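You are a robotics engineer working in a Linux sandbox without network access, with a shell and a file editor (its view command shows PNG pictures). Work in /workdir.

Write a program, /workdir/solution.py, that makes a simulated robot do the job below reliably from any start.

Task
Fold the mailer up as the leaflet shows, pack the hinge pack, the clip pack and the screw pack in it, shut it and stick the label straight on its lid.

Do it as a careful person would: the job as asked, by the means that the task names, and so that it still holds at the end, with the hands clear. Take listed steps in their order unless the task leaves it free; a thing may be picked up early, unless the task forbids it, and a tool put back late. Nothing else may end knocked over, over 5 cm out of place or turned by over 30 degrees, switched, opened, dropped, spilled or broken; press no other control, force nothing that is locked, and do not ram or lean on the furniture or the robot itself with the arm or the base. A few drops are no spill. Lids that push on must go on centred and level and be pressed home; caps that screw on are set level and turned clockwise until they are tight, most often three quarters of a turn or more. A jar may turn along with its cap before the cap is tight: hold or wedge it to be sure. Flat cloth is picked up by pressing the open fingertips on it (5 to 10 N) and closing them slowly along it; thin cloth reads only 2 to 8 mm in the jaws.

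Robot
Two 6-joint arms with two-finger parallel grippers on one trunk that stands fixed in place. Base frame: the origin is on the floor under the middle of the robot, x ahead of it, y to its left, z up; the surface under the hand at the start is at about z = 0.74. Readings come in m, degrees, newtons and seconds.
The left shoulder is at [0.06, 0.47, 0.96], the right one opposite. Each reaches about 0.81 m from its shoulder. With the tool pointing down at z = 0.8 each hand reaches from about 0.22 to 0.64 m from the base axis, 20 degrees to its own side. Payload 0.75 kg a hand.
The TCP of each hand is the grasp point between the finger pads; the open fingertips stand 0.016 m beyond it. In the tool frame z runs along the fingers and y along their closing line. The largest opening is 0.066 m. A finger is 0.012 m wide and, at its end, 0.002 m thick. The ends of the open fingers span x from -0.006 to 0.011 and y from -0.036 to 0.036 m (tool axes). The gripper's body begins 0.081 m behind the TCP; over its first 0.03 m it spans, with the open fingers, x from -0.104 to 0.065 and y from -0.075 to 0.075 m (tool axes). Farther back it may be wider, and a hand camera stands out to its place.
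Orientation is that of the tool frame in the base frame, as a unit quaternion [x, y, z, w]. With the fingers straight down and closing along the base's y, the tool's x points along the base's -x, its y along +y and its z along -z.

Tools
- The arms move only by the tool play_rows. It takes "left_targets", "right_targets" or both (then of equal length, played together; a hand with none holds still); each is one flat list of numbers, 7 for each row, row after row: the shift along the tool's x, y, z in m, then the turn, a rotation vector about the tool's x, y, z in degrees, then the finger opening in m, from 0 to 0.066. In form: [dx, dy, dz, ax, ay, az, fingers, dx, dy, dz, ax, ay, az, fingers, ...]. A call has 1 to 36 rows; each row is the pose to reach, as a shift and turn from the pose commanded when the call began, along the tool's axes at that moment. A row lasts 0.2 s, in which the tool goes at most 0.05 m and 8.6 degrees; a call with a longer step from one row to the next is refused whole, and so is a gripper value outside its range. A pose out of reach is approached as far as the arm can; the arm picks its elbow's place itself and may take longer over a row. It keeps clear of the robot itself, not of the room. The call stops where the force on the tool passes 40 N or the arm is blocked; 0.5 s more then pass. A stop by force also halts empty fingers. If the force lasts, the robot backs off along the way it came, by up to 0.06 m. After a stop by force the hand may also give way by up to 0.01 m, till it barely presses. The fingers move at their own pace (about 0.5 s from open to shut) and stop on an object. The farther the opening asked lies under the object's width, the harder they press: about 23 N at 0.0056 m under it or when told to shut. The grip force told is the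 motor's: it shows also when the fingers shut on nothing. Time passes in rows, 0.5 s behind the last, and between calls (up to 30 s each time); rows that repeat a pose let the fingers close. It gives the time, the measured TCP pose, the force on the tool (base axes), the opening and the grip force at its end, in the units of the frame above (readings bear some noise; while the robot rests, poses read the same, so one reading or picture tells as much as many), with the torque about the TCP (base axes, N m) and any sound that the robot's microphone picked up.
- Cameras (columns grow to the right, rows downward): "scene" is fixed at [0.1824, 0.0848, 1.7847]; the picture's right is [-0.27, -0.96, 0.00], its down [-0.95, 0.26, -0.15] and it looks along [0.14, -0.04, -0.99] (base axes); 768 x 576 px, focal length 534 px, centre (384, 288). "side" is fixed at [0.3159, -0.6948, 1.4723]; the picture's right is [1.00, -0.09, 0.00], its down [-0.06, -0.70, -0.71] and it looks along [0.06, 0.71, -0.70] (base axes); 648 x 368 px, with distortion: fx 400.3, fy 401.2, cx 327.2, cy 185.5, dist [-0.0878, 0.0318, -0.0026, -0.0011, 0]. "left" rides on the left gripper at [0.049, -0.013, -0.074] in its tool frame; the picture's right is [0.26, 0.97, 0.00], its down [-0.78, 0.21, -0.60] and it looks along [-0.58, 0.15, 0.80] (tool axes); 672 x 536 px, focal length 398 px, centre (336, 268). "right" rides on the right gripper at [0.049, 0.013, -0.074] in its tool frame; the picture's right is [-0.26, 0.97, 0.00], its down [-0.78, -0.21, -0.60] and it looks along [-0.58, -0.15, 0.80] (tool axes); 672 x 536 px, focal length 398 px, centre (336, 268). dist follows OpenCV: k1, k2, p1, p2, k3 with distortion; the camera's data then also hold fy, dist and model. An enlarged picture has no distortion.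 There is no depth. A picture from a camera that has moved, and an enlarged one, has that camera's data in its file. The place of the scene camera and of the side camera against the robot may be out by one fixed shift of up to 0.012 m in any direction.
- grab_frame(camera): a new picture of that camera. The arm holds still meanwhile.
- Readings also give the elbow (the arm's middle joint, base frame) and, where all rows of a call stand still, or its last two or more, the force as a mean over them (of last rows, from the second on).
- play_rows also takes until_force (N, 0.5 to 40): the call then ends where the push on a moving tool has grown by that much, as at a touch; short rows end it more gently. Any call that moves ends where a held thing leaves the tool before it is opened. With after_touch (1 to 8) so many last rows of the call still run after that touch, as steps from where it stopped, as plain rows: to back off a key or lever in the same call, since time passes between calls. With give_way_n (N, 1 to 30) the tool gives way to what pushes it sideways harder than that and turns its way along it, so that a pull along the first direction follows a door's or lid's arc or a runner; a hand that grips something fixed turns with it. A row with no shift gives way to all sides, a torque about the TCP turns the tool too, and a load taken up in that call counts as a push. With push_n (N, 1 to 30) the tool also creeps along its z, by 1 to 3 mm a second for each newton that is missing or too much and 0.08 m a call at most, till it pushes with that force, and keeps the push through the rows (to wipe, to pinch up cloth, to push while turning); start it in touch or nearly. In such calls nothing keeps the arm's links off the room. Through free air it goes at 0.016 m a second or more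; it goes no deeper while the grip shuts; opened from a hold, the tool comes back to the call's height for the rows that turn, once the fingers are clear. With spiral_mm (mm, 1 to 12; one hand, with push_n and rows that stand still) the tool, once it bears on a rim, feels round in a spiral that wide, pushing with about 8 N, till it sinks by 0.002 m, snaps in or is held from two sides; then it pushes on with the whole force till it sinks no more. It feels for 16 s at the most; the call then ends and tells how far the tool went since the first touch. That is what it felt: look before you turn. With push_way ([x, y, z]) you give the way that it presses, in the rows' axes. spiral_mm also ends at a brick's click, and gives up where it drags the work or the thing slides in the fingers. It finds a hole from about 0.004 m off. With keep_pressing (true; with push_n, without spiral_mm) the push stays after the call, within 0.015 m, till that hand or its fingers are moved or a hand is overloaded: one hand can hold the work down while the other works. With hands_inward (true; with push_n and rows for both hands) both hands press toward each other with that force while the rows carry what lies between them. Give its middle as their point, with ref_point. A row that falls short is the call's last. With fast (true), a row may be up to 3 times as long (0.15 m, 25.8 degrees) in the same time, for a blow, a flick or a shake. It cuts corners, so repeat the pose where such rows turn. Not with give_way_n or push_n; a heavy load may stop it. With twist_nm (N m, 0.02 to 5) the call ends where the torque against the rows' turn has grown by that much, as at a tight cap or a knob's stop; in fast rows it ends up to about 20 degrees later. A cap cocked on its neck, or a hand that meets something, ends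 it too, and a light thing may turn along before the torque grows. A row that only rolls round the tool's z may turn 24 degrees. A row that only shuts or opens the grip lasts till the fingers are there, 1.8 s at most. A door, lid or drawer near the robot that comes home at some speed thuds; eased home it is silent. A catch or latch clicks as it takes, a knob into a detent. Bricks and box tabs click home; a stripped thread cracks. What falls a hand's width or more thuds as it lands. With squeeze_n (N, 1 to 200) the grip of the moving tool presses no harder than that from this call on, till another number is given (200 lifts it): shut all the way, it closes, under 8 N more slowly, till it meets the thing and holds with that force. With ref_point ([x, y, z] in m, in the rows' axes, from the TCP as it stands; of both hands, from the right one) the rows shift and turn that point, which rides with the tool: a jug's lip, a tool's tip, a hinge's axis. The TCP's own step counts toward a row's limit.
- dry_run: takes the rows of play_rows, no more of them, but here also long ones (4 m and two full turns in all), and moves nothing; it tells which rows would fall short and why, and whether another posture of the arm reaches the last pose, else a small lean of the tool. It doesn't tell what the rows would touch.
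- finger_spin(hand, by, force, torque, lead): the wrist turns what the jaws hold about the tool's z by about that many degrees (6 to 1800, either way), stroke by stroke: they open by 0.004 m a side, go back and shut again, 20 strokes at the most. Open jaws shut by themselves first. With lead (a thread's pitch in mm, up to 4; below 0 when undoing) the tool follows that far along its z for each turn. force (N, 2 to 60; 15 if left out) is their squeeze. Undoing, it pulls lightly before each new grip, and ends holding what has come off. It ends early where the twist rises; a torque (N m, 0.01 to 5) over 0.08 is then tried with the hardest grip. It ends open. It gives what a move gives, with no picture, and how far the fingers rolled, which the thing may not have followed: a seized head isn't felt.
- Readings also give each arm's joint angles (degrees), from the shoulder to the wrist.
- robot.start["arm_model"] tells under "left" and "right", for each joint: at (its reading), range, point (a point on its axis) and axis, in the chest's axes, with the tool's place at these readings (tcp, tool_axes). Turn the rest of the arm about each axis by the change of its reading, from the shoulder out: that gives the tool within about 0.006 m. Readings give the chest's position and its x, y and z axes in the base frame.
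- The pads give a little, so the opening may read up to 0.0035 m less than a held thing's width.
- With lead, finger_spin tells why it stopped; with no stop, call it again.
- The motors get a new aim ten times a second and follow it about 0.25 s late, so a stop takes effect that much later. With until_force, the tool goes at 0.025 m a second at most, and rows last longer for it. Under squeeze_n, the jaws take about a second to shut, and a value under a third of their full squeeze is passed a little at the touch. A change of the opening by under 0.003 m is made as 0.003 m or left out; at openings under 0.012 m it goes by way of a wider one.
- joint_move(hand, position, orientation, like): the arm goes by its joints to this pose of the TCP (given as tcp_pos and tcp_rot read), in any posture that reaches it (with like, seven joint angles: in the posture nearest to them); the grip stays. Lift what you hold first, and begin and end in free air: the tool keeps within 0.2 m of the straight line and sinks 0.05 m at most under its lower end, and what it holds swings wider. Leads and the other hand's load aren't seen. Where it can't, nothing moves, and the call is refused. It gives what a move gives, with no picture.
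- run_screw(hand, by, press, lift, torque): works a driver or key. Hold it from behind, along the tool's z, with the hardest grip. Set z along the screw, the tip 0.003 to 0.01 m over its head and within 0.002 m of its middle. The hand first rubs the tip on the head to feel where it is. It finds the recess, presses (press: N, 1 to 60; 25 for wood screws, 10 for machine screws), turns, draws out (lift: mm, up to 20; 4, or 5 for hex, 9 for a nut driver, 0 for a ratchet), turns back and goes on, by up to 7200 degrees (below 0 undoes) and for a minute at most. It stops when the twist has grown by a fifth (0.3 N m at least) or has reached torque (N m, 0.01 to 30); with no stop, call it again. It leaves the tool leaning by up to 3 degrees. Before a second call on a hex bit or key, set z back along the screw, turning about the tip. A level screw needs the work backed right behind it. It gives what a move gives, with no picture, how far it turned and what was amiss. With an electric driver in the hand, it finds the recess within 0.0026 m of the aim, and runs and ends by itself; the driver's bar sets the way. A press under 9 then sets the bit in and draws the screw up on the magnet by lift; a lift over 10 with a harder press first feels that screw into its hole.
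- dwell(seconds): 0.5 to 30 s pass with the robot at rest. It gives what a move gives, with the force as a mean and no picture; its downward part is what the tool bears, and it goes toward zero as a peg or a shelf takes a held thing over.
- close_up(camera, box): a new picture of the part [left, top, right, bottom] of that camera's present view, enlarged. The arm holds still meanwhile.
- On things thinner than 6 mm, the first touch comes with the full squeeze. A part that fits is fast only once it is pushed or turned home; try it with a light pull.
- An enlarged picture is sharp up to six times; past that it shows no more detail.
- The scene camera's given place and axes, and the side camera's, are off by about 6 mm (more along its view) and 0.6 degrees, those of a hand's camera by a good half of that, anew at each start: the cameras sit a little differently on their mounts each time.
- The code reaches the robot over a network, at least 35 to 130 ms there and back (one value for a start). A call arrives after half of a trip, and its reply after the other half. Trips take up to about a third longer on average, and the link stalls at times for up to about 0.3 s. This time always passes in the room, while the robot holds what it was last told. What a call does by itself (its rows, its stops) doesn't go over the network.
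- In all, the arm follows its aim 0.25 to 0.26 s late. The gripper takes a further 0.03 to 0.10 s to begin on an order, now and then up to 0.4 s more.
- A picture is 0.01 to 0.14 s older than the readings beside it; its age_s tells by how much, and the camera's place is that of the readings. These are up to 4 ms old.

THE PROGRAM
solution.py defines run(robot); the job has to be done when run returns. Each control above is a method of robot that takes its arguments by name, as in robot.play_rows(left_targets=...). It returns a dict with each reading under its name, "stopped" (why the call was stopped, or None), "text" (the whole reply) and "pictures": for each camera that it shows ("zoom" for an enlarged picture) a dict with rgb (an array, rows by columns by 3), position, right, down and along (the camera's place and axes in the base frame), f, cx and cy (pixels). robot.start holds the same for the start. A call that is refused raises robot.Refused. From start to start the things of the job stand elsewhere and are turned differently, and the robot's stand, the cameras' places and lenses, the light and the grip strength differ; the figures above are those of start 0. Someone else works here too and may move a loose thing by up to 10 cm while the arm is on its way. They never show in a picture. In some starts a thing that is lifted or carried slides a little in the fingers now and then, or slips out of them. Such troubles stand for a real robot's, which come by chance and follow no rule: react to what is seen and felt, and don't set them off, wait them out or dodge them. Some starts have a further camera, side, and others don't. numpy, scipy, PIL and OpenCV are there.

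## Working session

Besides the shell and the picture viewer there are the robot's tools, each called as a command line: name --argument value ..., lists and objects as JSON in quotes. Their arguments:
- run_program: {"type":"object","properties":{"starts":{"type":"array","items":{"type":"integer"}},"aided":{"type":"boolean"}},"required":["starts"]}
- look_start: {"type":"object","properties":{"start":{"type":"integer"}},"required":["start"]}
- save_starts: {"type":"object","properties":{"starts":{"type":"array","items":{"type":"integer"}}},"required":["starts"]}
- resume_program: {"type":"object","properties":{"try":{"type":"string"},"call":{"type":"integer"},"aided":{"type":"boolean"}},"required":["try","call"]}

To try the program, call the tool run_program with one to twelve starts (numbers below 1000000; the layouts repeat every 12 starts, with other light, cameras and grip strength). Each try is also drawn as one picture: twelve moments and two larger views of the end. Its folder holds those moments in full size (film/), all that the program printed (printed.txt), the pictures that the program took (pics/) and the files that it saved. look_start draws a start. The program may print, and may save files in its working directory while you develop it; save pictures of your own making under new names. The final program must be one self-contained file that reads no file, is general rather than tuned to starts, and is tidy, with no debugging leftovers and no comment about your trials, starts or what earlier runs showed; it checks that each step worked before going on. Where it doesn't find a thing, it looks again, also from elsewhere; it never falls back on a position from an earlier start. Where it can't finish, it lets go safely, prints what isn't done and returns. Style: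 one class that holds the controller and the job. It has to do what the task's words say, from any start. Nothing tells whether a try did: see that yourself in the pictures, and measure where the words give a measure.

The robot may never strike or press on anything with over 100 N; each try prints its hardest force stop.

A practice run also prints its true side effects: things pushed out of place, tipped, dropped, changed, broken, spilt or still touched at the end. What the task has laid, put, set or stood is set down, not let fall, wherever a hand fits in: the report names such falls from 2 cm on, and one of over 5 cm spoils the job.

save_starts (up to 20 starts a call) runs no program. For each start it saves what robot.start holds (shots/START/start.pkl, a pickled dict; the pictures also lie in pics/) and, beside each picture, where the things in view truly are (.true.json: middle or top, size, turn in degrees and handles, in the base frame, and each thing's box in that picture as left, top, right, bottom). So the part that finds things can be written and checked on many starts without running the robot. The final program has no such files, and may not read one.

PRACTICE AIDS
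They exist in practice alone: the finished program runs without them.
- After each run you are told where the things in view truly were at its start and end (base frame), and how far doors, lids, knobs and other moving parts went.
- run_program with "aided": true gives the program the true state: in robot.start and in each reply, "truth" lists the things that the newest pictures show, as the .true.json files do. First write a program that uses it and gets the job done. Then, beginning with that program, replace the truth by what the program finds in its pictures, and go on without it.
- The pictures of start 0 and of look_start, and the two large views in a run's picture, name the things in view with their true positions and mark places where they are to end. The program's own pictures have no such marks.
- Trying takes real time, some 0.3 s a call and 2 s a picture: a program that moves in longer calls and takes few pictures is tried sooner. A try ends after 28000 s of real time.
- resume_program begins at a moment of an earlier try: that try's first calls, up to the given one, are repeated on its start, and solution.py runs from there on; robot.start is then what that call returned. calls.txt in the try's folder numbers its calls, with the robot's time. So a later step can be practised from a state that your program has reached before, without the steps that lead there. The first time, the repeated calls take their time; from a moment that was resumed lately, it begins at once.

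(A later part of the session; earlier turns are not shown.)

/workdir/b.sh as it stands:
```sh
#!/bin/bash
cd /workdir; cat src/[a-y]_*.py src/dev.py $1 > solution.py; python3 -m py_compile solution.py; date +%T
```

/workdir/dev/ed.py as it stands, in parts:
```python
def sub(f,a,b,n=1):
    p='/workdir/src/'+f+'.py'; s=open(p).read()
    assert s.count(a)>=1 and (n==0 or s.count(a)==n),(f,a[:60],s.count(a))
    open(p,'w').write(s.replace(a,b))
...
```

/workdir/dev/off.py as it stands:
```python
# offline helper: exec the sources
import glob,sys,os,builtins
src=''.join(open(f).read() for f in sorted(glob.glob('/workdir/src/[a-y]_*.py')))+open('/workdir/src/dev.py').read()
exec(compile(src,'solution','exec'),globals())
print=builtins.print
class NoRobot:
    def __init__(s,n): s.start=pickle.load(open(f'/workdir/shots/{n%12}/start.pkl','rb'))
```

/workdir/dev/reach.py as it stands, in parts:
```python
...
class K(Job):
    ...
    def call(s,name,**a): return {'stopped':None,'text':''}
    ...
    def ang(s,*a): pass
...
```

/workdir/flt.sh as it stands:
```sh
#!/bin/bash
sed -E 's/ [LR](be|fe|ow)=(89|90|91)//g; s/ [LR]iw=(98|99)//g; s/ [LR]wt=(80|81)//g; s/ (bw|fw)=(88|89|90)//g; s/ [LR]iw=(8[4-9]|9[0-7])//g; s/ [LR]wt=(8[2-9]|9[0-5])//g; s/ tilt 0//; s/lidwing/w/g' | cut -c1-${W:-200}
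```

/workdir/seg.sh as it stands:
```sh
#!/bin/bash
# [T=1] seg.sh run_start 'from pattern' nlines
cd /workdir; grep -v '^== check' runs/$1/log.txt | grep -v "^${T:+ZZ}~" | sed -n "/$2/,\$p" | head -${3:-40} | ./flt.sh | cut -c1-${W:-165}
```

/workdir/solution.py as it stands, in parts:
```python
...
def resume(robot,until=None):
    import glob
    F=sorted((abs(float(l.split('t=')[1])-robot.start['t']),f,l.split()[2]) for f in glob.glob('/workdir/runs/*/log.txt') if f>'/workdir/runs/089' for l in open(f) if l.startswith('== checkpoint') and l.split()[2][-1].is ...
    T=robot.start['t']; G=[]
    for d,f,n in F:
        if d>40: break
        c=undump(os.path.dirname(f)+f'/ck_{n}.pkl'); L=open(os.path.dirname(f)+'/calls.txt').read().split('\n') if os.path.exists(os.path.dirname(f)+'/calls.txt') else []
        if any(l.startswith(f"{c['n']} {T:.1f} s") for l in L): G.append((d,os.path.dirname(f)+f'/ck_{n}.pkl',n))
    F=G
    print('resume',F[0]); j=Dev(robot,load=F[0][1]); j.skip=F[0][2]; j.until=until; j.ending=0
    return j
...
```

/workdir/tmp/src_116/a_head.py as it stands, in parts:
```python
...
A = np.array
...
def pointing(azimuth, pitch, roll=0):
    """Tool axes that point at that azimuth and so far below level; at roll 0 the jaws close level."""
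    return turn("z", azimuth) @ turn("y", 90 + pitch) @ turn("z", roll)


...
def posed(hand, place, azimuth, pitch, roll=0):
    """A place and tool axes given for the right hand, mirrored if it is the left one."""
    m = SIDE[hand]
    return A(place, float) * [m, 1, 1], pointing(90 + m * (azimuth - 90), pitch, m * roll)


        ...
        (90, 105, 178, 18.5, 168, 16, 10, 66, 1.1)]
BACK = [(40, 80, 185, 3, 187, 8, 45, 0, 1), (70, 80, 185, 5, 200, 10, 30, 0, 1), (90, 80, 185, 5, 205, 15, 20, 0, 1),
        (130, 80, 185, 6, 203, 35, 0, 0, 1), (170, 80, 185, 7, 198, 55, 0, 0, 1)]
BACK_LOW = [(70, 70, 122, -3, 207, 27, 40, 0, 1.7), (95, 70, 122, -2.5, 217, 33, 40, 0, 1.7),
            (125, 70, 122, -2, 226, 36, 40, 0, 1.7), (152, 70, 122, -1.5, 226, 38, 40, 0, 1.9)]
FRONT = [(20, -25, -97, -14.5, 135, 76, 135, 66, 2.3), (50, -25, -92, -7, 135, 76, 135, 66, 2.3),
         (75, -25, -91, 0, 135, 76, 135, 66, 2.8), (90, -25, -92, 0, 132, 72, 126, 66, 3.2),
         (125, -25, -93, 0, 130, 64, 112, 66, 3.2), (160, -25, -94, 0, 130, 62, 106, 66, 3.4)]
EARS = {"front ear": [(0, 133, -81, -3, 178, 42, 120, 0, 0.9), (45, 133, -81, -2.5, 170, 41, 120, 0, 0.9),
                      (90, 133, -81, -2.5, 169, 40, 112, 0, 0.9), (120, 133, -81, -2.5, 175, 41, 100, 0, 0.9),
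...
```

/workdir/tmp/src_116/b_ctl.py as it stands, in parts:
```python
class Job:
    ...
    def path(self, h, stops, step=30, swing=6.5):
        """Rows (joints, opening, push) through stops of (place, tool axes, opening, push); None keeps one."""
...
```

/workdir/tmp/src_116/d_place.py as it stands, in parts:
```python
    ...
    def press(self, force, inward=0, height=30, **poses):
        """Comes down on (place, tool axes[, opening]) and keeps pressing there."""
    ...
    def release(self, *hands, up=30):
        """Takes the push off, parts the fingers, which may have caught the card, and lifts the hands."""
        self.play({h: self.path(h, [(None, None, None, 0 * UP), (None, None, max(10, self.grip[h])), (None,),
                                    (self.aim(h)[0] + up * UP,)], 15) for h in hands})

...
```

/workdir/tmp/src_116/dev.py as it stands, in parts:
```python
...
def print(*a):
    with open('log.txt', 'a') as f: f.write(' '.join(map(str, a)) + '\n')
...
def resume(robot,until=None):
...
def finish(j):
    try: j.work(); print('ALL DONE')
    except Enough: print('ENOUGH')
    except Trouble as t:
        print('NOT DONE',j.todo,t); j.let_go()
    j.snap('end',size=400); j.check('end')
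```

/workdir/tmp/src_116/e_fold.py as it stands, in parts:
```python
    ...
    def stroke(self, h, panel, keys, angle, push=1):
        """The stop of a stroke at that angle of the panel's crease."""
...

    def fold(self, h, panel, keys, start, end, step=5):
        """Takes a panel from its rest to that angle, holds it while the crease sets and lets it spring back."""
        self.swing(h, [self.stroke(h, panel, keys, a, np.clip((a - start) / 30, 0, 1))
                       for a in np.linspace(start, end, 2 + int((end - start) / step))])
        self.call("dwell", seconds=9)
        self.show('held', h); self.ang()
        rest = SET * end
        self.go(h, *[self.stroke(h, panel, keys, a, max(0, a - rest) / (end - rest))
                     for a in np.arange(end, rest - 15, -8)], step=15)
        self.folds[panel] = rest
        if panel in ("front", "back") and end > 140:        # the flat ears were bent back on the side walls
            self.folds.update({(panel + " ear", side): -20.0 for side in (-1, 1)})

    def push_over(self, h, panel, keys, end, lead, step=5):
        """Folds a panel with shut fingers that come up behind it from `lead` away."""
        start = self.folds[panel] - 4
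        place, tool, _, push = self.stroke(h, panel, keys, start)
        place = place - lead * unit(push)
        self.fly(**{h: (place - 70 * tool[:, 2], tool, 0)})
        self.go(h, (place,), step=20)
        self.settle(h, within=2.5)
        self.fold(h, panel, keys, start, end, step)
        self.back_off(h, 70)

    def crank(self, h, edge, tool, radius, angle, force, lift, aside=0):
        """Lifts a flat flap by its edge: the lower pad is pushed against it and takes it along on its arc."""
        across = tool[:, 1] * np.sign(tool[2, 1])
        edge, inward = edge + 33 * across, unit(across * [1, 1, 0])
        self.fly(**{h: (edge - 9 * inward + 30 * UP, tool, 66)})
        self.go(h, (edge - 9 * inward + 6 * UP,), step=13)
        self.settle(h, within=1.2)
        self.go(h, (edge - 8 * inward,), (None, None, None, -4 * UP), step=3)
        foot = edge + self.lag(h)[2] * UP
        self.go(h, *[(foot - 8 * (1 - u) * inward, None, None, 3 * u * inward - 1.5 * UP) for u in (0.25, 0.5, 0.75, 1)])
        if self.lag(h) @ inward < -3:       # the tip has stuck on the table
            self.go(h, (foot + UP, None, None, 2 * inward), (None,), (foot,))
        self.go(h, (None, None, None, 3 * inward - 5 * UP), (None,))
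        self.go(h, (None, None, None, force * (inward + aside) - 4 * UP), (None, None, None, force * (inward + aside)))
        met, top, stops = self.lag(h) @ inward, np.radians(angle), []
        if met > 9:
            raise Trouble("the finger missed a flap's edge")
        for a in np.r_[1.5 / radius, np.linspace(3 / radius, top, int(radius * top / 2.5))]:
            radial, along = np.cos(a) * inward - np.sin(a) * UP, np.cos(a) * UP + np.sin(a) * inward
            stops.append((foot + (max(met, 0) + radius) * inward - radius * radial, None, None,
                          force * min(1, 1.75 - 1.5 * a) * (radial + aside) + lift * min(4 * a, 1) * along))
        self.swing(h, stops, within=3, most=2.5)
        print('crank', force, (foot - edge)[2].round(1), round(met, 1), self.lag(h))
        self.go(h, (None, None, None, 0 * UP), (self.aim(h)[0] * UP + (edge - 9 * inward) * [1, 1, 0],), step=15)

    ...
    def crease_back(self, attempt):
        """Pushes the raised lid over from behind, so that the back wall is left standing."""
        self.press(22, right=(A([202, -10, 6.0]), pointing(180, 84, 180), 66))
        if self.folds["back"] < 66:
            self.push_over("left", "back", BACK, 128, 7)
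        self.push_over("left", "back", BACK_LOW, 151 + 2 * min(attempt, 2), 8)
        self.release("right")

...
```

```bash
cd /workdir && cat dev/ed.py && python3 - <<'E'
import sys; sys.path.insert(0,'dev')
from ed import *
sub('a_head','''BACK = [(40, 80, 185, 3, 187, 8, 45, 0, 1), (70, 80, 185, 5, 200, 10, 30, 0, 1), (90, 80, 185, 5, 205, 15, 20, 0, 1),
        (130, 80, 185, 6, 203, 35, 0, 0, 1), (170, 80, 185, 7, 198, 55, 0, 0, 1)]
BACK_LOW = [(70, 70, 122, -3, 207, 27, 40, 0, 1.7), (95, 70, 122, -2.5, 217, 33, 40, 0, 1.7),
            (125, 70, 122, -2, 226, 36, 40, 0, 1.7), (152, 70, 122, -1.5, 226, 38, 40, 0, 1.9)]
''','''BACK_LOW = [(70, 70, 122, -3, 207, 27, 40, 0, 1.7), (95, 70, 122, -2.5, 217, 33, 40, 0, 1.7),
            (125, 70, 122, -2, 226, 36, 40, 0, 1.7), (152, 70, 122, -1.5, 226, 38, 40, 0, 1.9)]
# The lid is pushed high up, where it takes least force, and the finger slides down to its root as it goes over.
BACK = [(40, 80, 185, 3, 187, 8, 45, 0, 1), (70, 80, 185, 5, 200, 10, 30, 0, 1), (95, 80, 185, 5, 206, 17, 22, 0, 1),
        (120, 75, 150, 1, 220, 31, 34, 0, 1.3), (140, 70, 122, -1.7, 226, 37, 40, 0, 1.8), BACK_LOW[-1]]
''')
sub('e_fold','''    def fold(self, h, panel, keys, start, end, step=5):''','''    def fold(self, h, panel, keys, start, end, step=5, keys_back=None):''')
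sub('e_fold','''self.stroke(h, panel, keys, a, max(0, a - rest) / (end - rest))''','''self.stroke(h, panel, keys_back or keys, a, max(0, a - rest) / (end - rest))''')
sub('e_fold','''    def push_over(self, h, panel, keys, end, lead, step=5):''','''    def push_over(self, h, panel, keys, end, lead, step=5, keys_back=None):''')
sub('e_fold','''        self.fold(h, panel, keys, start, end, step)
''','''        self.fold(h, panel, keys, start, end, step, keys_back)
''')
sub('e_fold','''        if self.folds["back"] < 66:
            self.push_over("left", "back", BACK, 128, 7)
        self.push_over("left", "back", BACK_LOW, 151 + 2 * min(attempt, 2), 8)
''','''        self.push_over("left", "back", BACK, 151 + 2 * min(attempt, 2), 7, 4, BACK_LOW)
''')
sub('e_fold','min(1, 1.75 - 1.5 * a)','min(1, 1.75 - 1.2 * a / top)')
E
cat dev/reach.py | head -60; grep -n "BACK" src/*.py | cut -c1-120
```

```text
def sub(f,a,b,n=1):
    p='/workdir/src/'+f+'.py'; s=open(p).read()
    assert s.count(a)>=1 and (n==0 or s.count(a)==n),(f,a[:60],s.count(a))
    open(p,'w').write(s.replace(a,b))
def func(f,name,new):
    import re
    p='/workdir/src/'+f+'.py'; s=open(p).read()
    m=re.search(r'^    def '+name+r'\(.*?(?=^    def |^    @|^    # ---|\Z)',s,re.S|re.M); assert m,name
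    last=m.end()==len(s)
    open(p,'w').write(s[:m.start()]+(new.strip('\n')+('\n' if last else '\n\n') if new.strip() else '')+s[m.end():])
exec(open('/workdir/dev/off.py').read())
import copy
class K(Job):
    def __init__(s,where,yaw=-90,folds={}):
        super().__init__(NoRobot(0)); s.origin=A([*where,740.]); s.yaw=yaw; s.folds.update(folds); s.adrift=set(); s.rec=[]; s.park(*HANDS); s.rec=[]
    def call(s,name,**a): return {'stopped':None,'text':''}
    def joints(s,h): return s.goal[h] if h in s.goal else super().joints(h)
    def opening(s,h): return s.grip[h]
    def ang(s,*a): pass
    show=ang
    def route(s,h,place,tool,grip=None,load=None):
        s.reach(h,place,tool)
        q=s.reach(h,place,tool)
        if q is None: raise Trouble('reach')
        return [(q,s.grip[h] if grip is None else grip,np.zeros(3))]
    def play(s,plans,ways=None,**o):
        for h,p in plans.items():
            for r in p: s.rec.append((h,r[0]))
            s.goal[h],s.grip[h],s.push[h]=p[-1]
W={'front':91,'back':88}
E2={**W,**{(n,m):85 for n in EARS for m in (-1,1)}}
L={**E2,**side_folds(-1,(90,90,90))}; T={**L,**side_folds(1,(90,90,90))}
def held(h,f):
    def g(j): j.hold_end(h); f(j)
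    return g
STEPS={'low':(LEFT_WORK,{**E2,**side_folds(-1,(50,33,74))},held('right',lambda j:j.close_side('left',0))),'lowR':(RIGHT_WORK,{**L,**side_folds(1,(50,33,74))},held('left',lambda j:j.close_side('right',0))),'dab':(LABEL_WORK,T,lambda j:j.dab_label('left')),'lift':(HOME,{},lambda j:j.lift_back(0)),'front':(LEFT_WORK,{'back':46},lambda j:j.raise_front(0)),'back':(LEFT_WORK,{'back':46,'front':91},lambda j:j.crease_back(0)),
'earsL':(LEFT_WORK,W,held('right',lambda j:j.fold_ears('left',0))),'sideL':(LEFT_WORK,E2,held('right',lambda j:(j.raise_side('left',0),j.close_side('left',0)))),
'earsR':(RIGHT_WORK,{**W,**side_folds(-1,(90,90,90))},held('left',lambda j:j.fold_ears('right',0))),'sideR':(RIGHT_WORK,L,held('left',lambda j:(j.raise_side('right',0),j.close_side('right',0)))),
'tuck':(RIGHT_WORK,T,lambda j:j.crease_tuck('left',116)),'wingL':(RIGHT_WORK,T,lambda j:j.crease_wing('left',170)),'wingR':(RIGHT_WORK,T,lambda j:j.crease_wing('right',170)),'shut':(RIGHT_WORK,T,lambda j:j.shut_lid('left',0))}
if __name__=='__main__':
  print=builtins.print
  for name,(where,folds,f) in STEPS.items():
    if sys.argv[1:] and name not in sys.argv[1:]: continue
    o=[]
    for d in [(0,0,0),(12,0,0),(-12,0,0),(0,12,0),(0,-12,0),(0,0,5),(0,0,-5),(10,10,7),(10,-10,-7)]:
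        j=K(where+d[:2],-90+d[2],folds); sv=sys.stdout; sys.stdout=open(os.devnull,'w')
        try: f(j); Q=A([q for h,q in j.rec]); r=f"{Q[:,2].min():3.0f}/{abs(Q[:,4]).min():2.0f}/{np.delete(np.minimum(Q-JOINT_MIN,JOINT_MAX-Q),2,1).min():2.0f}"
        except Trouble as t: r='   FAIL  '
        sys.stdout=sv; o.append(r)
    print(f'{name:6}',' '.join(o))
src/a_head.py:255:BACK_LOW = [(70, 70, 122, -3, 207, 27, 40, 0, 1.7), (95, 70, 122, -2.5, 217, 33, 40, 0, 1.7),
src/a_head.py:258:BACK = [(40, 80, 185, 3, 187, 8, 45, 0, 1), (70, 80, 185, 5, 200, 10, 30, 0, 1), (95, 80, 185, 5, 206,
src/a_head.py:259:        (120, 75, 150, 1, 220, 31, 34, 0, 1.3), (140, 70, 122, -1.7, 226, 37, 40, 0, 1.8), BACK_LOW[-1
src/a_head.py:271:NUDGE = {"back": BACK_LOW, "front": [(0, 76, -100, -3, 90, 75, 0, 0, 0.6)]}
src/e_fold.py:113:        self.push_over("left", "back", BACK, 151 + 2 * min(attempt, 2), 7, 4, BACK_LOW)
```

```bash
cd /workdir && python3 dev/reach.py back lift && cat > dev/t3.py <<'E'
def main(robot):
    j=resume(robot,'the back wall')
    if j.skip.startswith('raising'):
        j.skip=None
        j.press(22, right=(A([70, 180, 3.0]), pointing(170, 60)))
        j.crank("left", *posed("left", (132.7, 180, 0), 180, 82, 90), 45, 52, 4.5, 1.3)
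        j.ang('cranked'); print('wing',j.angle('left lid wing'))
        j.release('right')
        j.press(10, height=45, left=posed('left',(120,175,3),180,80))
        j.call('dwell',seconds=8); j.ang('flat')
        j.release('left',up=60); j.ang('after'); print('wing',j.angle('left lid wing'))
        j.call('dwell',seconds=20); j.ang('after'); print('wing',j.angle('left lid wing'))
    else: finish(j)
E
./b.sh dev/t3.py
```

```text
lift    41/29/ 8  33/28/ 4  47/29/10  46/30/10  35/28/ 5  52/25/13  25/33/ 0  54/23/10  26/33/ 0
back    55/36/ 4  49/38/ 1  60/35/ 6  57/37/ 5  53/36/ 3  67/39/ 9  37/34/ 0  69/42/10  32/33/ 0
23:00:22
```

resume_program --try "116_start84" --call 233 --aided true

```text
start 84: the program ran to its end; ended at 407 s after 58 calls; force stops 0; side effects: none; picture: runs/117_start84/film.png
truly, at the start (base frame, m): mailer middle [0.317, 0.055, 0.741], turned -78.0 degrees; hinge pack middle [0.272, 0.342, 0.748], turned -142.0 degrees; mailer inside top [0.321, 0.055, 0.743], turned -78.0 degrees; clip pack middle [0.572, 0.273, 0.748], turned -105.0 degrees; screw pack middle [0.392, 0.306, 0.748], turned 17.0 degrees; label middle [0.461, -0.352, 0.815], turned -79.0 degrees; mailer right front ear middle [0.263, -0.078, 0.741], turned to -0.0 degrees (shut 90.0, open 0.0); mailer front wall middle [0.238, 0.038, 0.741], turned to 0.0 degrees (shut 90.0, open 0.0); mailer right outer wall middle [0.343, -0.069, 0.741], turned to -0.0 degrees (shut 90.0, open 0.0); mailer right wall top middle [0.35, -0.099, 0.741], turned to 0.0 degrees (shut 90.0, open 0.0); mailer left back ear middle [0.371, 0.187, 0.741], turned to 0.0 degrees (shut 90.0, open 0.0); mailer left lid wing middle [0.454, 0.193, 0.741],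 turned to 0.0 degrees (shut 90.0, open 0.0); mailer left inner wall middle [0.278, 0.238, 0.741], turned to 0.0 degrees (shut 90.0, open 0.0); mailer right inner wall middle [0.356, -0.129, 0.741], turned to 0.0 degrees (shut 90.0, open 0.0); mailer left wall top middle [0.284, 0.208, 0.741], turned to 0.0 degrees (shut 90.0, open 0.0); mailer right back ear middle [0.42, -0.045, 0.741], turned to 0.0 degrees (shut 90.0, open 0.0)
truly, at the end (base frame, m): mailer middle [0.351, -0.024, 0.741], turned -87.0 degrees; hinge pack middle [0.272, 0.342, 0.748], turned -142.0 degrees; mailer inside top [0.355, -0.023, 0.743], turned -87.0 degrees; clip pack middle [0.572, 0.273, 0.748], turned -105.0 degrees; screw pack middle [0.392, 0.332, 0.748], turned 17.0 degrees; label middle [0.461, -0.352, 0.815], turned -79.0 degrees; label feeder middle [0.501, -0.344, 0.777], turned -79.0 degrees; mailer right inner wall middle [0.362, -0.21, 0.741], turned to 0.1 degrees (shut 90.0, open 0.0); mailer right lid wing middle [0.407, -0.128, 0.85], turned to 0.1 degrees (shut 90.0, open 0.0); mailer right wall top middle [0.36, -0.18, 0.742], turned to -0.1 degrees (shut 90.0, open 0.0); mailer right front ear middle [0.292, -0.144, 0.767], turned to -22.9 degrees (shut 90.0, open 0.0); mailer left inner wall middle [0.34, 0.163, 0.742], turned to -0.0 degrees (shut 90.0, open 0.0); mailer right outer wall middle [0.358, -0.149, 0.742], turned to 0.0 degrees (shut 90.0, open 0.0); mailer left lid wing middle [0.391, 0.086, 0.85], turned to 9.6 degrees (shut 90.0, open 0.0); mailer right back ear middle [0.421, -0.136, 0.768], turned to -27.4 degrees (shut 90.0, open 0.0); mailer left wall top middle [0.342, 0.133, 0.742], turned to 0.0 degrees (shut 90.0, open 0.0)
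truly, parts that move: mailer right front ear turns from 90 (shut) to 0 (open) degrees: -0 at the start, -45.6 to -0 on the way, -22.9 at the end; mailer front wall turns from 90 (shut) to 0 (open) degrees: 0 at the start, 0 to 151.1 on the way, 89.6 at the end; mailer right outer wall turns from 90 (shut) to 0 (open) degrees: -0 at the start, -0 to -0 on the way, 0 at the end; mailer right wall top turns from 90 (shut) to 0 (open) degrees: 0 at the start, -0.1 to 0 on the way, -0.1 at the end; mailer left back ear turns from 90 (shut) to 0 (open) degrees: 0 at the start, -55.1 to 0 on the way, -27.4 at the end; mailer left lid wing turns from 90 (shut) to 0 (open) degrees: 0 at the start, 0 to 32.3 on the way, 9.6 at the end; mailer left inner wall turns from 90 (shut) to 0 (open) degrees: 0 at the start, 0 to 0 on the way, -0 at the end; mailer right inner wall turns from 90 (shut) to 0 (open) degrees: 0 at the start, 0 to 0.1 on the way, 0.1 at the end
```

resume_program --try "116_start85" --call 154 --aided true

```text
start 85: the program ran to its end; ended at 240 s after 37 calls; force stops 0; side effects: none; picture: runs/118_start85/film.png
truly, at the start (base frame, m): mailer middle [0.378, -0.066, 0.741], turned -108.0 degrees; hinge pack middle [0.285, 0.295, 0.748], turned 98.0 degrees; mailer inside top [0.382, -0.067, 0.743], turned -108.0 degrees; clip pack middle [0.409, 0.444, 0.748], turned 17.0 degrees; screw pack middle [0.445, 0.286, 0.748], turned 161.0 degrees; label middle [0.438, -0.335, 0.815], turned -117.0 degrees; mailer front wall middle [0.301, -0.041, 0.741], turned to 0.0 degrees (shut 90.0, open 0.0); mailer right outer wall middle [0.339, -0.186, 0.741], turned to -0.0 degrees (shut 90.0, open 0.0); mailer right front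 ear middle [0.265, -0.154, 0.741], turned to -0.0 degrees (shut 90.0, open 0.0); mailer back wall middle [0.456, -0.092, 0.741], turned to -0.0 degrees (shut 90.0, open 0.0); mailer left inner wall middle [0.436, 0.112, 0.741], turned to 0.0 degrees (shut 90.0, open 0.0); mailer right wall top middle [0.33, -0.215, 0.741], turned to 0.0 degrees (shut 90.0, open 0.0); mailer left front ear middle [0.339, 0.071, 0.741], turned to -0.0 degrees (shut 90.0, open 0.0); mailer right back ear middle [0.418, -0.204, 0.741], turned to 0.0 degrees (shut 90.0, open 0.0); mailer left wall top middle [0.427, 0.083, 0.741], turned to 0.0 degrees (shut 90.0, open 0.0); mailer left outer wall middle [0.417, 0.054, 0.741], turned to -0.0 degrees (shut 90.0, open 0.0)
truly, at the end (base frame, m): mailer middle [0.344, -0.014, 0.742], turned -91.0 degrees; hinge pack middle [0.285, 0.295, 0.748], turned 98.0 degrees; mailer inside top [0.348, -0.014, 0.743], turned -91.0 degrees; clip pack middle [0.409, 0.444, 0.748], turned 17.0 degrees; screw pack middle [0.48, 0.297, 0.748], turned 161.0 degrees; label middle [0.438, -0.335, 0.815], turned -117.0 degrees; mailer right lid wing middle [0.504, -0.125, 0.742], turned to 0.1 degrees (shut 90.0, open 0.0); mailer left lid wing middle [0.509, 0.089, 0.744], turned to 6.2 degrees (shut 90.0, open 0.0); mailer lid middle [0.506, -0.018, 0.742], turned to 0.0 degrees (shut 90.0, open 0.0); mailer tuck flap middle [0.582, -0.019, 0.742], turned to 0.1 degrees (shut 90.0, open 0.0); mailer right back ear middle [0.422, -0.134, 0.742], turned to 0.1 degrees (shut 90.0, open 0.0); mailer left back ear middle [0.427, 0.103, 0.742], turned to 0.0 degrees (shut 90.0, open 0.0); mailer back wall middle [0.426, -0.016, 0.742], turned to -0.0 degrees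 (shut 90.0, open 0.0); mailer right outer wall middle [0.342, -0.14, 0.742], turned to 0.0 degrees (shut 90.0, open 0.0); mailer left outer wall middle [0.347, 0.112, 0.742], turned to 0.0 degrees (shut 90.0, open 0.0); mailer right wall top middle [0.341, -0.171, 0.742], turned to -0.0 degrees (shut 90.0, open 0.0)
truly, parts that move: mailer front wall turns from 90 (shut) to 0 (open) degrees: 0 at the start, 0 to 0 on the way, 0 at the end; mailer right outer wall turns from 90 (shut) to 0 (open) degrees: -0 at the start, -0 to -0 on the way, 0 at the end; mailer right front ear turns from 90 (shut) to 0 (open) degrees: -0 at the start, -0 to -0 on the way, 0 at the end; mailer back wall turns from 90 (shut) to 0 (open) degrees: -0 at the start, -0 to -0 on the way, -0 at the end; mailer left inner wall turns from 90 (shut) to 0 (open) degrees: 0 at the start, 0 to 0 on the way, -0 at the end; mailer right wall top turns from 90 (shut) to 0 (open) degrees: 0 at the start, 0 to 0 on the way, -0 at the end; mailer left front ear turns from 90 (shut) to 0 (open) degrees: -0 at the start, -0 to -0 on the way, 0 at the end; mailer right back ear turns from 90 (shut) to 0 (open) degrees: 0 at the start, 0 to 0.1 on the way, 0.1 at the end
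```

```bash
cd /workdir; T=1 W=170 ./seg.sh 117_start84 '=====' 70 | grep -v 'F=\[0. 0. 0.\] op=[0-9]*$'; echo; W=150 ./seg.sh 118_start85 'resume' 30
```

```text
===== the front wall 1 224 314.4
Trouble with the front wall: a hand fell short of its way
  #1 look box [  3. -27.   1.] -1  Lfe=-23 Rfe=-23
     fit 0.997 [407.6 -16.6] -86.5 front=89 back=47
===== the back wall 0 230 322.8
~ 237 t=332.4 r p=[ 14.9 -11.7   1.2] e=[-0.1  0.3 -1.8] F=[  0.   0. -12.] op=0
~ 238 t=333.8 r p=[  9.1 -46.7   1.5] e=[ -2.9 -13.2  -1.5] F=[ -0.4  -3.  -12. ] op=0
~ 239 t=334.8 r p=[  8.9 -46.9   1.5] e=[ -3.1 -13.5  -1.5] F=[ -0.1  -1.7 -12. ] op=0
~ 240 t=335.8 r p=[  8.7 -46.8   1.4] e=[ -3.4 -13.4  -1.6] F=[  0.2  -0.4 -12. ] op=0
~ 241 t=336.8 r p=[ 10.9 -41.7   1.5] e=[-1.1 -8.3 -1.5] F=[  0.5   0.9 -12. ] op=0
  #2 look box [  2. -27.   1.] -1  Lfe=-23 Rfe=-23
     fit 0.997 [382.9 -16. ] -86.3 front=89 back=46
~ 250 t=349.7 r p=[202.9 -10.7   4.5] e=[ 0.9 -0.7 -1.5] F=[  0.   0. -22.] op=66
Trouble with the back wall: a hand fell short of its way
  #3 look box [  3. -27.   2.] -1  Lfe=-23 Rfe=-23
     fit 0.997 [381.4 -18.7] -86.6 front=89 back=48
===== the back wall 1 259 362.6
~ 266 t=373.2 r p=[204.1 -11.6   4.5] e=[ 2.1 -1.6 -1.5] F=[  0.   0. -22.] op=66
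~ 268 t=376.6 l p=[-78.4 149.   88.3] e=[ 1.6 -2.2 -1.1] F=[0. 0. 0.] op=0 | r p=[204.1 -11.5   4.5] e=[ 2.1 -1.5 -1.5] F=[  0.   0. -22.] op=66
~ 269 t=377.4 l p=[-79.7 151.2  88.8] e=[ 0.3 -0.  -0.6] F=[0. 0. 0.] op=0 | r p=[204.1 -11.5   4.5] e=[ 2.1 -1.5 -1.5] F=[  0.   0. -22.] op=66
~ 270 t=383.9 l p=[-70.1   6.5  52.6] e=[-0.1 11.7 17.6] F=[ 0.  -0.9 -1.7] op=0 | r p=[204.1 -11.5   4.4] e=[ 2.1 -1.5 -1.6] F=[  0.    0.7 -22. ] op=66
  more 21.1 4.7
~ 271 t=385.1 l p=[-70.2   3.2  49.7] e=[-0.2  8.4 14.6] F=[ 0.  -3.3 -5.7] op=0 | r p=[204.1 -11.4   4.4] e=[ 2.1 -1.4 -1.6] F=[  0.    2.6 -22. ] op=66
  more 16.9 5.0
~ 272 t=386.1 l p=[-70.2   2.5  48.2] e=[-0.2  7.8 13.1] F=[ 0.  -3.5 -6. ] op=0 | r p=[204.  -11.4   4.4] e=[ 2.  -1.4 -1.6] F=[  0.    2.8 -22. ] op=66
held t=395.7 l p=[-69.7  -2.7  42.3] err=[0.3 2.5 7.2] rot=[ 2.7  0.1 -1.7] op=0.0
  #4  box [  2. -31.   1.] 0  bw=155 Lbe=-55 Lfe=-23 Lw=10 Rbe=-55
~ 276 t=398.7 l p=[-71.2  70.1  68.4] e=[-1.2  1.2  0.4] F=[0. 0. 0.] op=0 | r p=[204.3 -11.8   4.6] e=[ 2.3 -1.8 -1.4] F=[  0.   0. -22.] op=65
~ 277 t=400.1 l p=[-123.2  102.3  104.1] e=[-1.3  1.7  1.5] F=[0. 0. 0.] op=0 | r p=[204.3 -11.8   4.6] e=[ 2.3 -1.8 -1.4] F=[  0.   0. -22.] op=65
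  #5 look box [  3. -27.   1.] -1  Lw=10 Rbe=-27 Rfe=-23
     fit 0.96 [377.8 -19.5] -85.8 front=84 back=92
ENOUGH
  #6 end box [  3. -27.   1.] -1  Lw=10 Rbe=-27 Rfe=-23

resume (1.0, '/workdir/runs/116_start85/ck_raising_the_lid0.pkl', 'raising_the_lid0')
  more -15.8 -1.5
crank 4.5 -0.2 1.8 [11.84 -9.23 -4.49]
  #1 cranked box [-4.  4.  2.] 1  Lw=10
wing 9.5
  #2 flat box [-5.  3.  2.] 1  
  #3 after box [-4.  1.  2.] 2  Lw=6
wing 6.2
  #4 after box [-4.  1.  2.] 2  Lw=6
wing 6.2
```

```bash
cd /workdir && python3 - <<'E'
import sys; sys.path.insert(0,'dev')
from ed import *
sub('dev','''        if any(l.startswith(f"{c['n']} {T:.1f} s") for l in L): G.append''','''        if abs(A(c['now']['left_joint angles'])-robot.start['left_joint angles']).max()<.15 and abs(A(c['now']['right_joint angles'])-robot.start['right_joint angles']).max()<.15 and any(l.startswith(f"{c['n']} {T:.1f} s") for l in L): G.append''')
E
sed -i 's/45, 52, 4.5, 1.3/45, 34, 4.5, 1.3/' dev/t3.py; ./b.sh dev/t3.py; sed -i 's/1.75 - 1.2 \* a \/ top/1.75 - 1.5 * a/' solution.py; grep -n "1.75 - " solution.py
```

```text
23:12:33
1226:                          force * min(1, 1.75 - 1.5 * a) * (radial + aside) + lift * min(4 * a, 1) * along))
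```

resume_program --try "116_start84" --call 233 --aided true

```text
start 84: the program ran to its end; ended at 314 s after 0 calls; force stops 0; side effects: none; picture: runs/119_start84/film.png
truly, at the start (base frame, m): mailer middle [0.317, 0.055, 0.741], turned -78.0 degrees; hinge pack middle [0.272, 0.342, 0.748], turned -142.0 degrees; mailer inside top [0.321, 0.055, 0.743], turned -78.0 degrees; clip pack middle [0.572, 0.273, 0.748], turned -105.0 degrees; screw pack middle [0.392, 0.306, 0.748], turned 17.0 degrees; label middle [0.461, -0.352, 0.815], turned -79.0 degrees; mailer right front ear middle [0.263, -0.078, 0.741], turned to -0.0 degrees (shut 90.0, open 0.0); mailer front wall middle [0.238, 0.038, 0.741], turned to 0.0 degrees (shut 90.0, open 0.0); mailer right outer wall middle [0.343, -0.069, 0.741], turned to -0.0 degrees (shut 90.0, open 0.0); mailer right wall top middle [0.35, -0.099, 0.741], turned to 0.0 degrees (shut 90.0, open 0.0); mailer left back ear middle [0.371, 0.187, 0.741], turned to 0.0 degrees (shut 90.0, open 0.0); mailer left lid wing middle [0.454, 0.193, 0.741], turned to 0.0 degrees (shut 90.0, open 0.0); mailer left inner wall middle [0.278, 0.238, 0.741], turned to 0.0 degrees (shut 90.0, open 0.0); mailer right inner wall middle [0.356, -0.129, 0.741], turned to 0.0 degrees (shut 90.0, open 0.0); mailer left wall top middle [0.284, 0.208, 0.741], turned to 0.0 degrees (shut 90.0, open 0.0); mailer right back ear middle [0.42, -0.045, 0.741], turned to 0.0 degrees (shut 90.0, open 0.0)
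truly, at the end (base frame, m): mailer middle [0.381, -0.021, 0.741], turned -87.0 degrees; hinge pack middle [0.272, 0.342, 0.748], turned -142.0 degrees; mailer inside top [0.385, -0.021, 0.743], turned -87.0 degrees; clip pack middle [0.572, 0.273, 0.748], turned -105.0 degrees; screw pack middle [0.392, 0.332, 0.748], turned 17.0 degrees; label middle [0.461, -0.352, 0.815], turned -79.0 degrees; label feeder middle [0.501, -0.344, 0.777], turned -79.0 degrees; mailer right inner wall middle [0.389, -0.208, 0.742], turned to -0.0 degrees (shut 90.0, open 0.0); mailer right front ear middle [0.323, -0.141, 0.768], turned to -22.9 degrees (shut 90.0, open 0.0); mailer right wall top middle [0.388, -0.178, 0.742], turned to -0.0 degrees (shut 90.0, open 0.0); mailer left inner wall middle [0.372, 0.166, 0.742], turned to -0.0 degrees (shut 90.0, open 0.0); mailer right outer wall middle [0.387, -0.147, 0.742], turned to 0.0 degrees (shut 90.0, open 0.0); mailer left wall top middle [0.374, 0.135, 0.742], turned to -0.0 degrees (shut 90.0, open 0.0); mailer left front ear middle [0.312, 0.092, 0.768], turned to -22.9 degrees (shut 90.0, open 0.0); mailer right back ear middle [0.459, -0.136, 0.76], turned to 0.1 degrees (shut 90.0, open 0.0); mailer left outer wall middle [0.375, 0.105, 0.742], turned to 0.0 degrees (shut 90.0, open 0.0)
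truly, parts that move: mailer right front ear turns from 90 (shut) to 0 (open) degrees: -0 at the start, -22.9 to -0 on the way, -22.9 at the end; mailer front wall turns from 90 (shut) to 0 (open) degrees: 0 at the start, 0 to 0 on the way, 0 at the end; mailer right outer wall turns from 90 (shut) to 0 (open) degrees: -0 at the start, -0 to -0 on the way, 0 at the end; mailer right wall top turns from 90 (shut) to 0 (open) degrees: 0 at the start, 0 to 0 on the way, -0 at the end; mailer left back ear turns from 90 (shut) to 0 (open) degrees: 0 at the start, 0 to 0 on the way, 0 at the end; mailer left lid wing turns from 90 (shut) to 0 (open) degrees: 0 at the start, 0 to 0 on the way, 0 at the end; mailer left inner wall turns from 90 (shut) to 0 (open) degrees: 0 at the start, 0 to 0 on the way, -0 at the end; mailer right inner wall turns from 90 (shut) to 0 (open) degrees: 0 at the start, 0 to 0 on the way, -0 at the end
```

resume_program --try "116_start85" --call 154 --aided true

```text
start 85: the program ran to its end; ended at 173 s after 0 calls; force stops 0; side effects: none; picture: runs/120_start85/film.png
truly, at the start (base frame, m): mailer middle [0.378, -0.066, 0.741], turned -108.0 degrees; hinge pack middle [0.285, 0.295, 0.748], turned 98.0 degrees; mailer inside top [0.382, -0.067, 0.743], turned -108.0 degrees; clip pack middle [0.409, 0.444, 0.748], turned 17.0 degrees; screw pack middle [0.445, 0.286, 0.748], turned 161.0 degrees; label middle [0.438, -0.335, 0.815], turned -117.0 degrees; mailer front wall middle [0.301, -0.041, 0.741], turned to 0.0 degrees (shut 90.0, open 0.0); mailer right outer wall middle [0.339, -0.186, 0.741], turned to -0.0 degrees (shut 90.0, open 0.0); mailer right front ear middle [0.265, -0.154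, 0.741], turned to -0.0 degrees (shut 90.0, open 0.0); mailer back wall middle [0.456, -0.092, 0.741], turned to -0.0 degrees (shut 90.0, open 0.0); mailer left inner wall middle [0.436, 0.112, 0.741], turned to 0.0 degrees (shut 90.0, open 0.0); mailer right wall top middle [0.33, -0.215, 0.741], turned to 0.0 degrees (shut 90.0, open 0.0); mailer left front ear middle [0.339, 0.071, 0.741], turned to -0.0 degrees (shut 90.0, open 0.0); mailer right back ear middle [0.418, -0.204, 0.741], turned to 0.0 degrees (shut 90.0, open 0.0); mailer left wall top middle [0.427, 0.083, 0.741], turned to 0.0 degrees (shut 90.0, open 0.0); mailer left outer wall middle [0.417, 0.054, 0.741], turned to -0.0 degrees (shut 90.0, open 0.0)
truly, at the end (base frame, m): mailer middle [0.345, -0.015, 0.742], turned -92.0 degrees; hinge pack middle [0.285, 0.295, 0.748], turned 98.0 degrees; mailer inside top [0.349, -0.015, 0.743], turned -92.0 degrees; clip pack middle [0.409, 0.444, 0.748], turned 17.0 degrees; screw pack middle [0.48, 0.297, 0.748], turned 161.0 degrees; label middle [0.438, -0.335, 0.815], turned -117.0 degrees; label feeder middle [0.474, -0.354, 0.777], turned -117.0 degrees; mailer right inner wall middle [0.338, -0.202, 0.742], turned to -0.0 degrees (shut 90.0, open 0.0); mailer right wall top middle [0.339, -0.171, 0.742], turned to 0.0 degrees (shut 90.0, open 0.0); mailer left inner wall middle [0.351, 0.173, 0.742], turned to -0.0 degrees (shut 90.0, open 0.0); mailer right outer wall middle [0.341, -0.14, 0.742], turned to 0.0 degrees (shut 90.0, open 0.0); mailer left wall top middle [0.35, 0.142, 0.742], turned to -0.0 degrees (shut 90.0, open 0.0); mailer right front ear middle [0.261, -0.13, 0.742], turned to 0.0 degrees (shut 90.0, open 0.0); mailer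 right back ear middle [0.421, -0.136, 0.742], turned to 0.1 degrees (shut 90.0, open 0.0); mailer left outer wall middle [0.349, 0.111, 0.742], turned to 0.0 degrees (shut 90.0, open 0.0); mailer left front ear middle [0.269, 0.107, 0.742], turned to 0.0 degrees (shut 90.0, open 0.0)
truly, parts that move: mailer front wall turns from 90 (shut) to 0 (open) degrees: 0 at the start, 0 to 0 on the way, 0 at the end; mailer right outer wall turns from 90 (shut) to 0 (open) degrees: -0 at the start, -0 to -0 on the way, 0 at the end; mailer right front ear turns from 90 (shut) to 0 (open) degrees: -0 at the start, -0 to -0 on the way, 0 at the end; mailer back wall turns from 90 (shut) to 0 (open) degrees: -0 at the start, -0 to -0 on the way, -0 at the end; mailer left inner wall turns from 90 (shut) to 0 (open) degrees: 0 at the start, 0 to 0 on the way, -0 at the end; mailer right wall top turns from 90 (shut) to 0 (open) degrees: 0 at the start, 0 to 0 on the way, 0 at the end; mailer left front ear turns from 90 (shut) to 0 (open) degrees: -0 at the start, -0 to -0 on the way, 0 at the end; mailer right back ear turns from 90 (shut) to 0 (open) degrees: 0 at the start, 0 to 0.1 on the way, 0.1 at the end
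```

```bash
cd /workdir; T=1 W=170 ./seg.sh 119_start84 'resume' 70 | grep -v 'F=\[0. 0. 0.\] op=[0-9]*$'; echo; W=150 ./seg.sh 120_start85 'resume' 30
```

```text
    j=resume(robot,'the back wall')
  File "solution.py", line 2031, in resume
    print('resume',F[0]); j=Dev(robot,load=F[0][1]); j.skip=F[0][2]; j.until=until; j.ending=0
IndexError: list index out of range


    j=resume(robot,'the back wall')
  File "solution.py", line 2031, in resume
    print('resume',F[0]); j=Dev(robot,load=F[0][1]); j.skip=F[0][2]; j.until=until; j.ending=0
IndexError: list index out of range
```

```bash
cd /workdir && python3 - <<'E'
import sys; sys.path.insert(0,'dev')
from ed import *
sub('dev','''        if abs(A(c['now']['left_joint angles'])-robot.start['left_joint angles']).max()<.15 and abs(A(c['now']['right_joint angles'])-robot.start['right_joint angles']).max()<.15 and any(''','''        if any(''')
sub('dev','    F=G\n','    F=sorted(G,key=lambda g:g[1])[::-1]\n')
E
./b.sh dev/t3.py; sed -i 's/1.75 - 1.2 \* a \/ top/1.75 - 1.5 * a/' solution.py; rm -rf runs/117_start84/log.txt runs/118_start85/log.txt
```

```text
23:13:34
```

resume_program --try "116_start84" --call 233 --aided true

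```text
start 84: the program ran to its end; ended at 360 s after 28 calls; force stops 0; side effects: none; picture: runs/121_start84/film.png
truly, at the start (base frame, m): mailer middle [0.317, 0.055, 0.741], turned -78.0 degrees; hinge pack middle [0.272, 0.342, 0.748], turned -142.0 degrees; mailer inside top [0.321, 0.055, 0.743], turned -78.0 degrees; clip pack middle [0.572, 0.273, 0.748], turned -105.0 degrees; screw pack middle [0.392, 0.306, 0.748], turned 17.0 degrees; label middle [0.461, -0.352, 0.815], turned -79.0 degrees; mailer right front ear middle [0.263, -0.078, 0.741], turned to -0.0 degrees (shut 90.0, open 0.0); mailer front wall middle [0.238, 0.038, 0.741], turned to 0.0 degrees (shut 90.0, open 0.0); mailer right outer wall middle [0.343, -0.069, 0.741], turned to -0.0 degrees (shut 90.0, open 0.0); mailer right wall top middle [0.35, -0.099, 0.741], turned to 0.0 degrees (shut 90.0, open 0.0); mailer left back ear middle [0.371, 0.187, 0.741], turned to 0.0 degrees (shut 90.0, open 0.0); mailer left lid wing middle [0.454, 0.193, 0.741], turned to 0.0 degrees (shut 90.0, open 0.0); mailer left inner wall middle [0.278, 0.238, 0.741], turned to 0.0 degrees (shut 90.0, open 0.0); mailer right inner wall middle [0.356, -0.129, 0.741], turned to 0.0 degrees (shut 90.0, open 0.0); mailer left wall top middle [0.284, 0.208, 0.741], turned to 0.0 degrees (shut 90.0, open 0.0); mailer right back ear middle [0.42, -0.045, 0.741], turned to 0.0 degrees (shut 90.0, open 0.0)
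truly, at the end (base frame, m): mailer middle [0.322, -0.021, 0.741], turned -72.0 degrees; hinge pack middle [0.272, 0.342, 0.748], turned -142.0 degrees; mailer inside top [0.326, -0.02, 0.743], turned -72.0 degrees; clip pack middle [0.572, 0.273, 0.748], turned -105.0 degrees; screw pack middle [0.392, 0.332, 0.748], turned 17.0 degrees; label middle [0.461, -0.352, 0.815], turned -79.0 degrees; label feeder middle [0.501, -0.344, 0.777], turned -79.0 degrees; mailer right inner wall middle [0.38, -0.199, 0.742], turned to 0.0 degrees (shut 90.0, open 0.0); mailer right front ear middle [0.298, -0.152, 0.768], turned to -22.9 degrees (shut 90.0, open 0.0); mailer left lid wing middle [0.403, 0.118, 0.827], turned to 12.9 degrees (shut 90.0, open 0.0); mailer left inner wall middle [0.263, 0.157, 0.742], turned to -0.0 degrees (shut 90.0, open 0.0); mailer right wall top middle [0.371, -0.17, 0.742], turned to -0.0 degrees (shut 90.0, open 0.0); mailer left wall top middle [0.273, 0.128, 0.742], turned to -0.0 degrees (shut 90.0, open 0.0); mailer right outer wall middle [0.361, -0.141, 0.742], turned to 0.0 degrees (shut 90.0, open 0.0); mailer left back ear middle [0.352, 0.114, 0.761], turned to 0.0 degrees (shut 90.0, open 0.0); mailer left outer wall middle [0.283, 0.099, 0.742], turned to 0.1 degrees (shut 90.0, open 0.0)
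truly, parts that move: mailer right front ear turns from 90 (shut) to 0 (open) degrees: -0 at the start, -22.9 to -0 on the way, -22.9 at the end; mailer front wall turns from 90 (shut) to 0 (open) degrees: 0 at the start, 0 to 89.8 on the way, 89.8 at the end; mailer right outer wall turns from 90 (shut) to 0 (open) degrees: -0 at the start, -0 to -0 on the way, 0 at the end; mailer right wall top turns from 90 (shut) to 0 (open) degrees: 0 at the start, -0.1 to 0 on the way, -0 at the end; mailer left back ear turns from 90 (shut) to 0 (open) degrees: 0 at the start, 0 to 0 on the way, 0 at the end; mailer left lid wing turns from 90 (shut) to 0 (open) degrees: 0 at the start, 0 to 13.3 on the way, 12.9 at the end; mailer left inner wall turns from 90 (shut) to 0 (open) degrees: 0 at the start, 0 to 0 on the way, -0 at the end; mailer right inner wall turns from 90 (shut) to 0 (open) degrees: 0 at the start, 0 to 0.1 on the way, 0 at the end
```

resume_program --try "116_start85" --call 154 --aided true

```text
start 85: the program ran to its end; ended at 242 s after 41 calls; force stops 0; side effects: none; picture: runs/122_start85/film.png
truly, at the start (base frame, m): mailer middle [0.378, -0.066, 0.741], turned -108.0 degrees; hinge pack middle [0.285, 0.295, 0.748], turned 98.0 degrees; mailer inside top [0.382, -0.067, 0.743], turned -108.0 degrees; clip pack middle [0.409, 0.444, 0.748], turned 17.0 degrees; screw pack middle [0.445, 0.286, 0.748], turned 161.0 degrees; label middle [0.438, -0.335, 0.815], turned -117.0 degrees; mailer front wall middle [0.301, -0.041, 0.741], turned to 0.0 degrees (shut 90.0, open 0.0); mailer right outer wall middle [0.339, -0.186, 0.741], turned to -0.0 degrees (shut 90.0, open 0.0); mailer right front ear middle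 [0.265, -0.154, 0.741], turned to -0.0 degrees (shut 90.0, open 0.0); mailer back wall middle [0.456, -0.092, 0.741], turned to -0.0 degrees (shut 90.0, open 0.0); mailer left inner wall middle [0.436, 0.112, 0.741], turned to 0.0 degrees (shut 90.0, open 0.0); mailer right wall top middle [0.33, -0.215, 0.741], turned to 0.0 degrees (shut 90.0, open 0.0); mailer left front ear middle [0.339, 0.071, 0.741], turned to -0.0 degrees (shut 90.0, open 0.0); mailer right back ear middle [0.418, -0.204, 0.741], turned to 0.0 degrees (shut 90.0, open 0.0); mailer left wall top middle [0.427, 0.083, 0.741], turned to 0.0 degrees (shut 90.0, open 0.0); mailer left outer wall middle [0.417, 0.054, 0.741], turned to -0.0 degrees (shut 90.0, open 0.0)
truly, at the end (base frame, m): mailer middle [0.343, -0.014, 0.742], turned -91.0 degrees; hinge pack middle [0.285, 0.295, 0.748], turned 98.0 degrees; mailer inside top [0.347, -0.014, 0.743], turned -91.0 degrees; clip pack middle [0.409, 0.444, 0.748], turned 17.0 degrees; screw pack middle [0.48, 0.297, 0.748], turned 161.0 degrees; label middle [0.438, -0.335, 0.815], turned -117.0 degrees; mailer right lid wing middle [0.504, -0.123, 0.742], turned to 0.1 degrees (shut 90.0, open 0.0); mailer left lid wing middle [0.507, 0.091, 0.744], turned to 8.4 degrees (shut 90.0, open 0.0); mailer lid middle [0.505, -0.016, 0.742], turned to -0.0 degrees (shut 90.0, open 0.0); mailer tuck flap middle [0.581, -0.017, 0.742], turned to 0.1 degrees (shut 90.0, open 0.0); mailer right back ear middle [0.422, -0.133, 0.742], turned to 0.1 degrees (shut 90.0, open 0.0); mailer left back ear middle [0.425, 0.104, 0.742], turned to 0.0 degrees (shut 90.0, open 0.0); mailer back wall middle [0.425, -0.015, 0.742], turned to -0.0 degrees (shut 90.0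, open 0.0); mailer right outer wall middle [0.342, -0.14, 0.742], turned to 0.0 degrees (shut 90.0, open 0.0); mailer left outer wall middle [0.345, 0.112, 0.742], turned to 0.0 degrees (shut 90.0, open 0.0); mailer right wall top middle [0.341, -0.171, 0.742], turned to -0.0 degrees (shut 90.0, open 0.0)
truly, parts that move: mailer front wall turns from 90 (shut) to 0 (open) degrees: 0 at the start, 0 to 0 on the way, 0 at the end; mailer right outer wall turns from 90 (shut) to 0 (open) degrees: -0 at the start, -0 to -0 on the way, 0 at the end; mailer right front ear turns from 90 (shut) to 0 (open) degrees: -0 at the start, -0 to -0 on the way, 0 at the end; mailer back wall turns from 90 (shut) to 0 (open) degrees: -0 at the start, -0 to -0 on the way, -0 at the end; mailer left inner wall turns from 90 (shut) to 0 (open) degrees: 0 at the start, 0 to 0 on the way, -0 at the end; mailer right wall top turns from 90 (shut) to 0 (open) degrees: 0 at the start, 0 to 0 on the way, -0 at the end; mailer left front ear turns from 90 (shut) to 0 (open) degrees: -0 at the start, -0 to -0 on the way, 0 at the end; mailer right back ear turns from 90 (shut) to 0 (open) degrees: 0 at the start, 0 to 0.1 on the way, 0.1 at the end
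```

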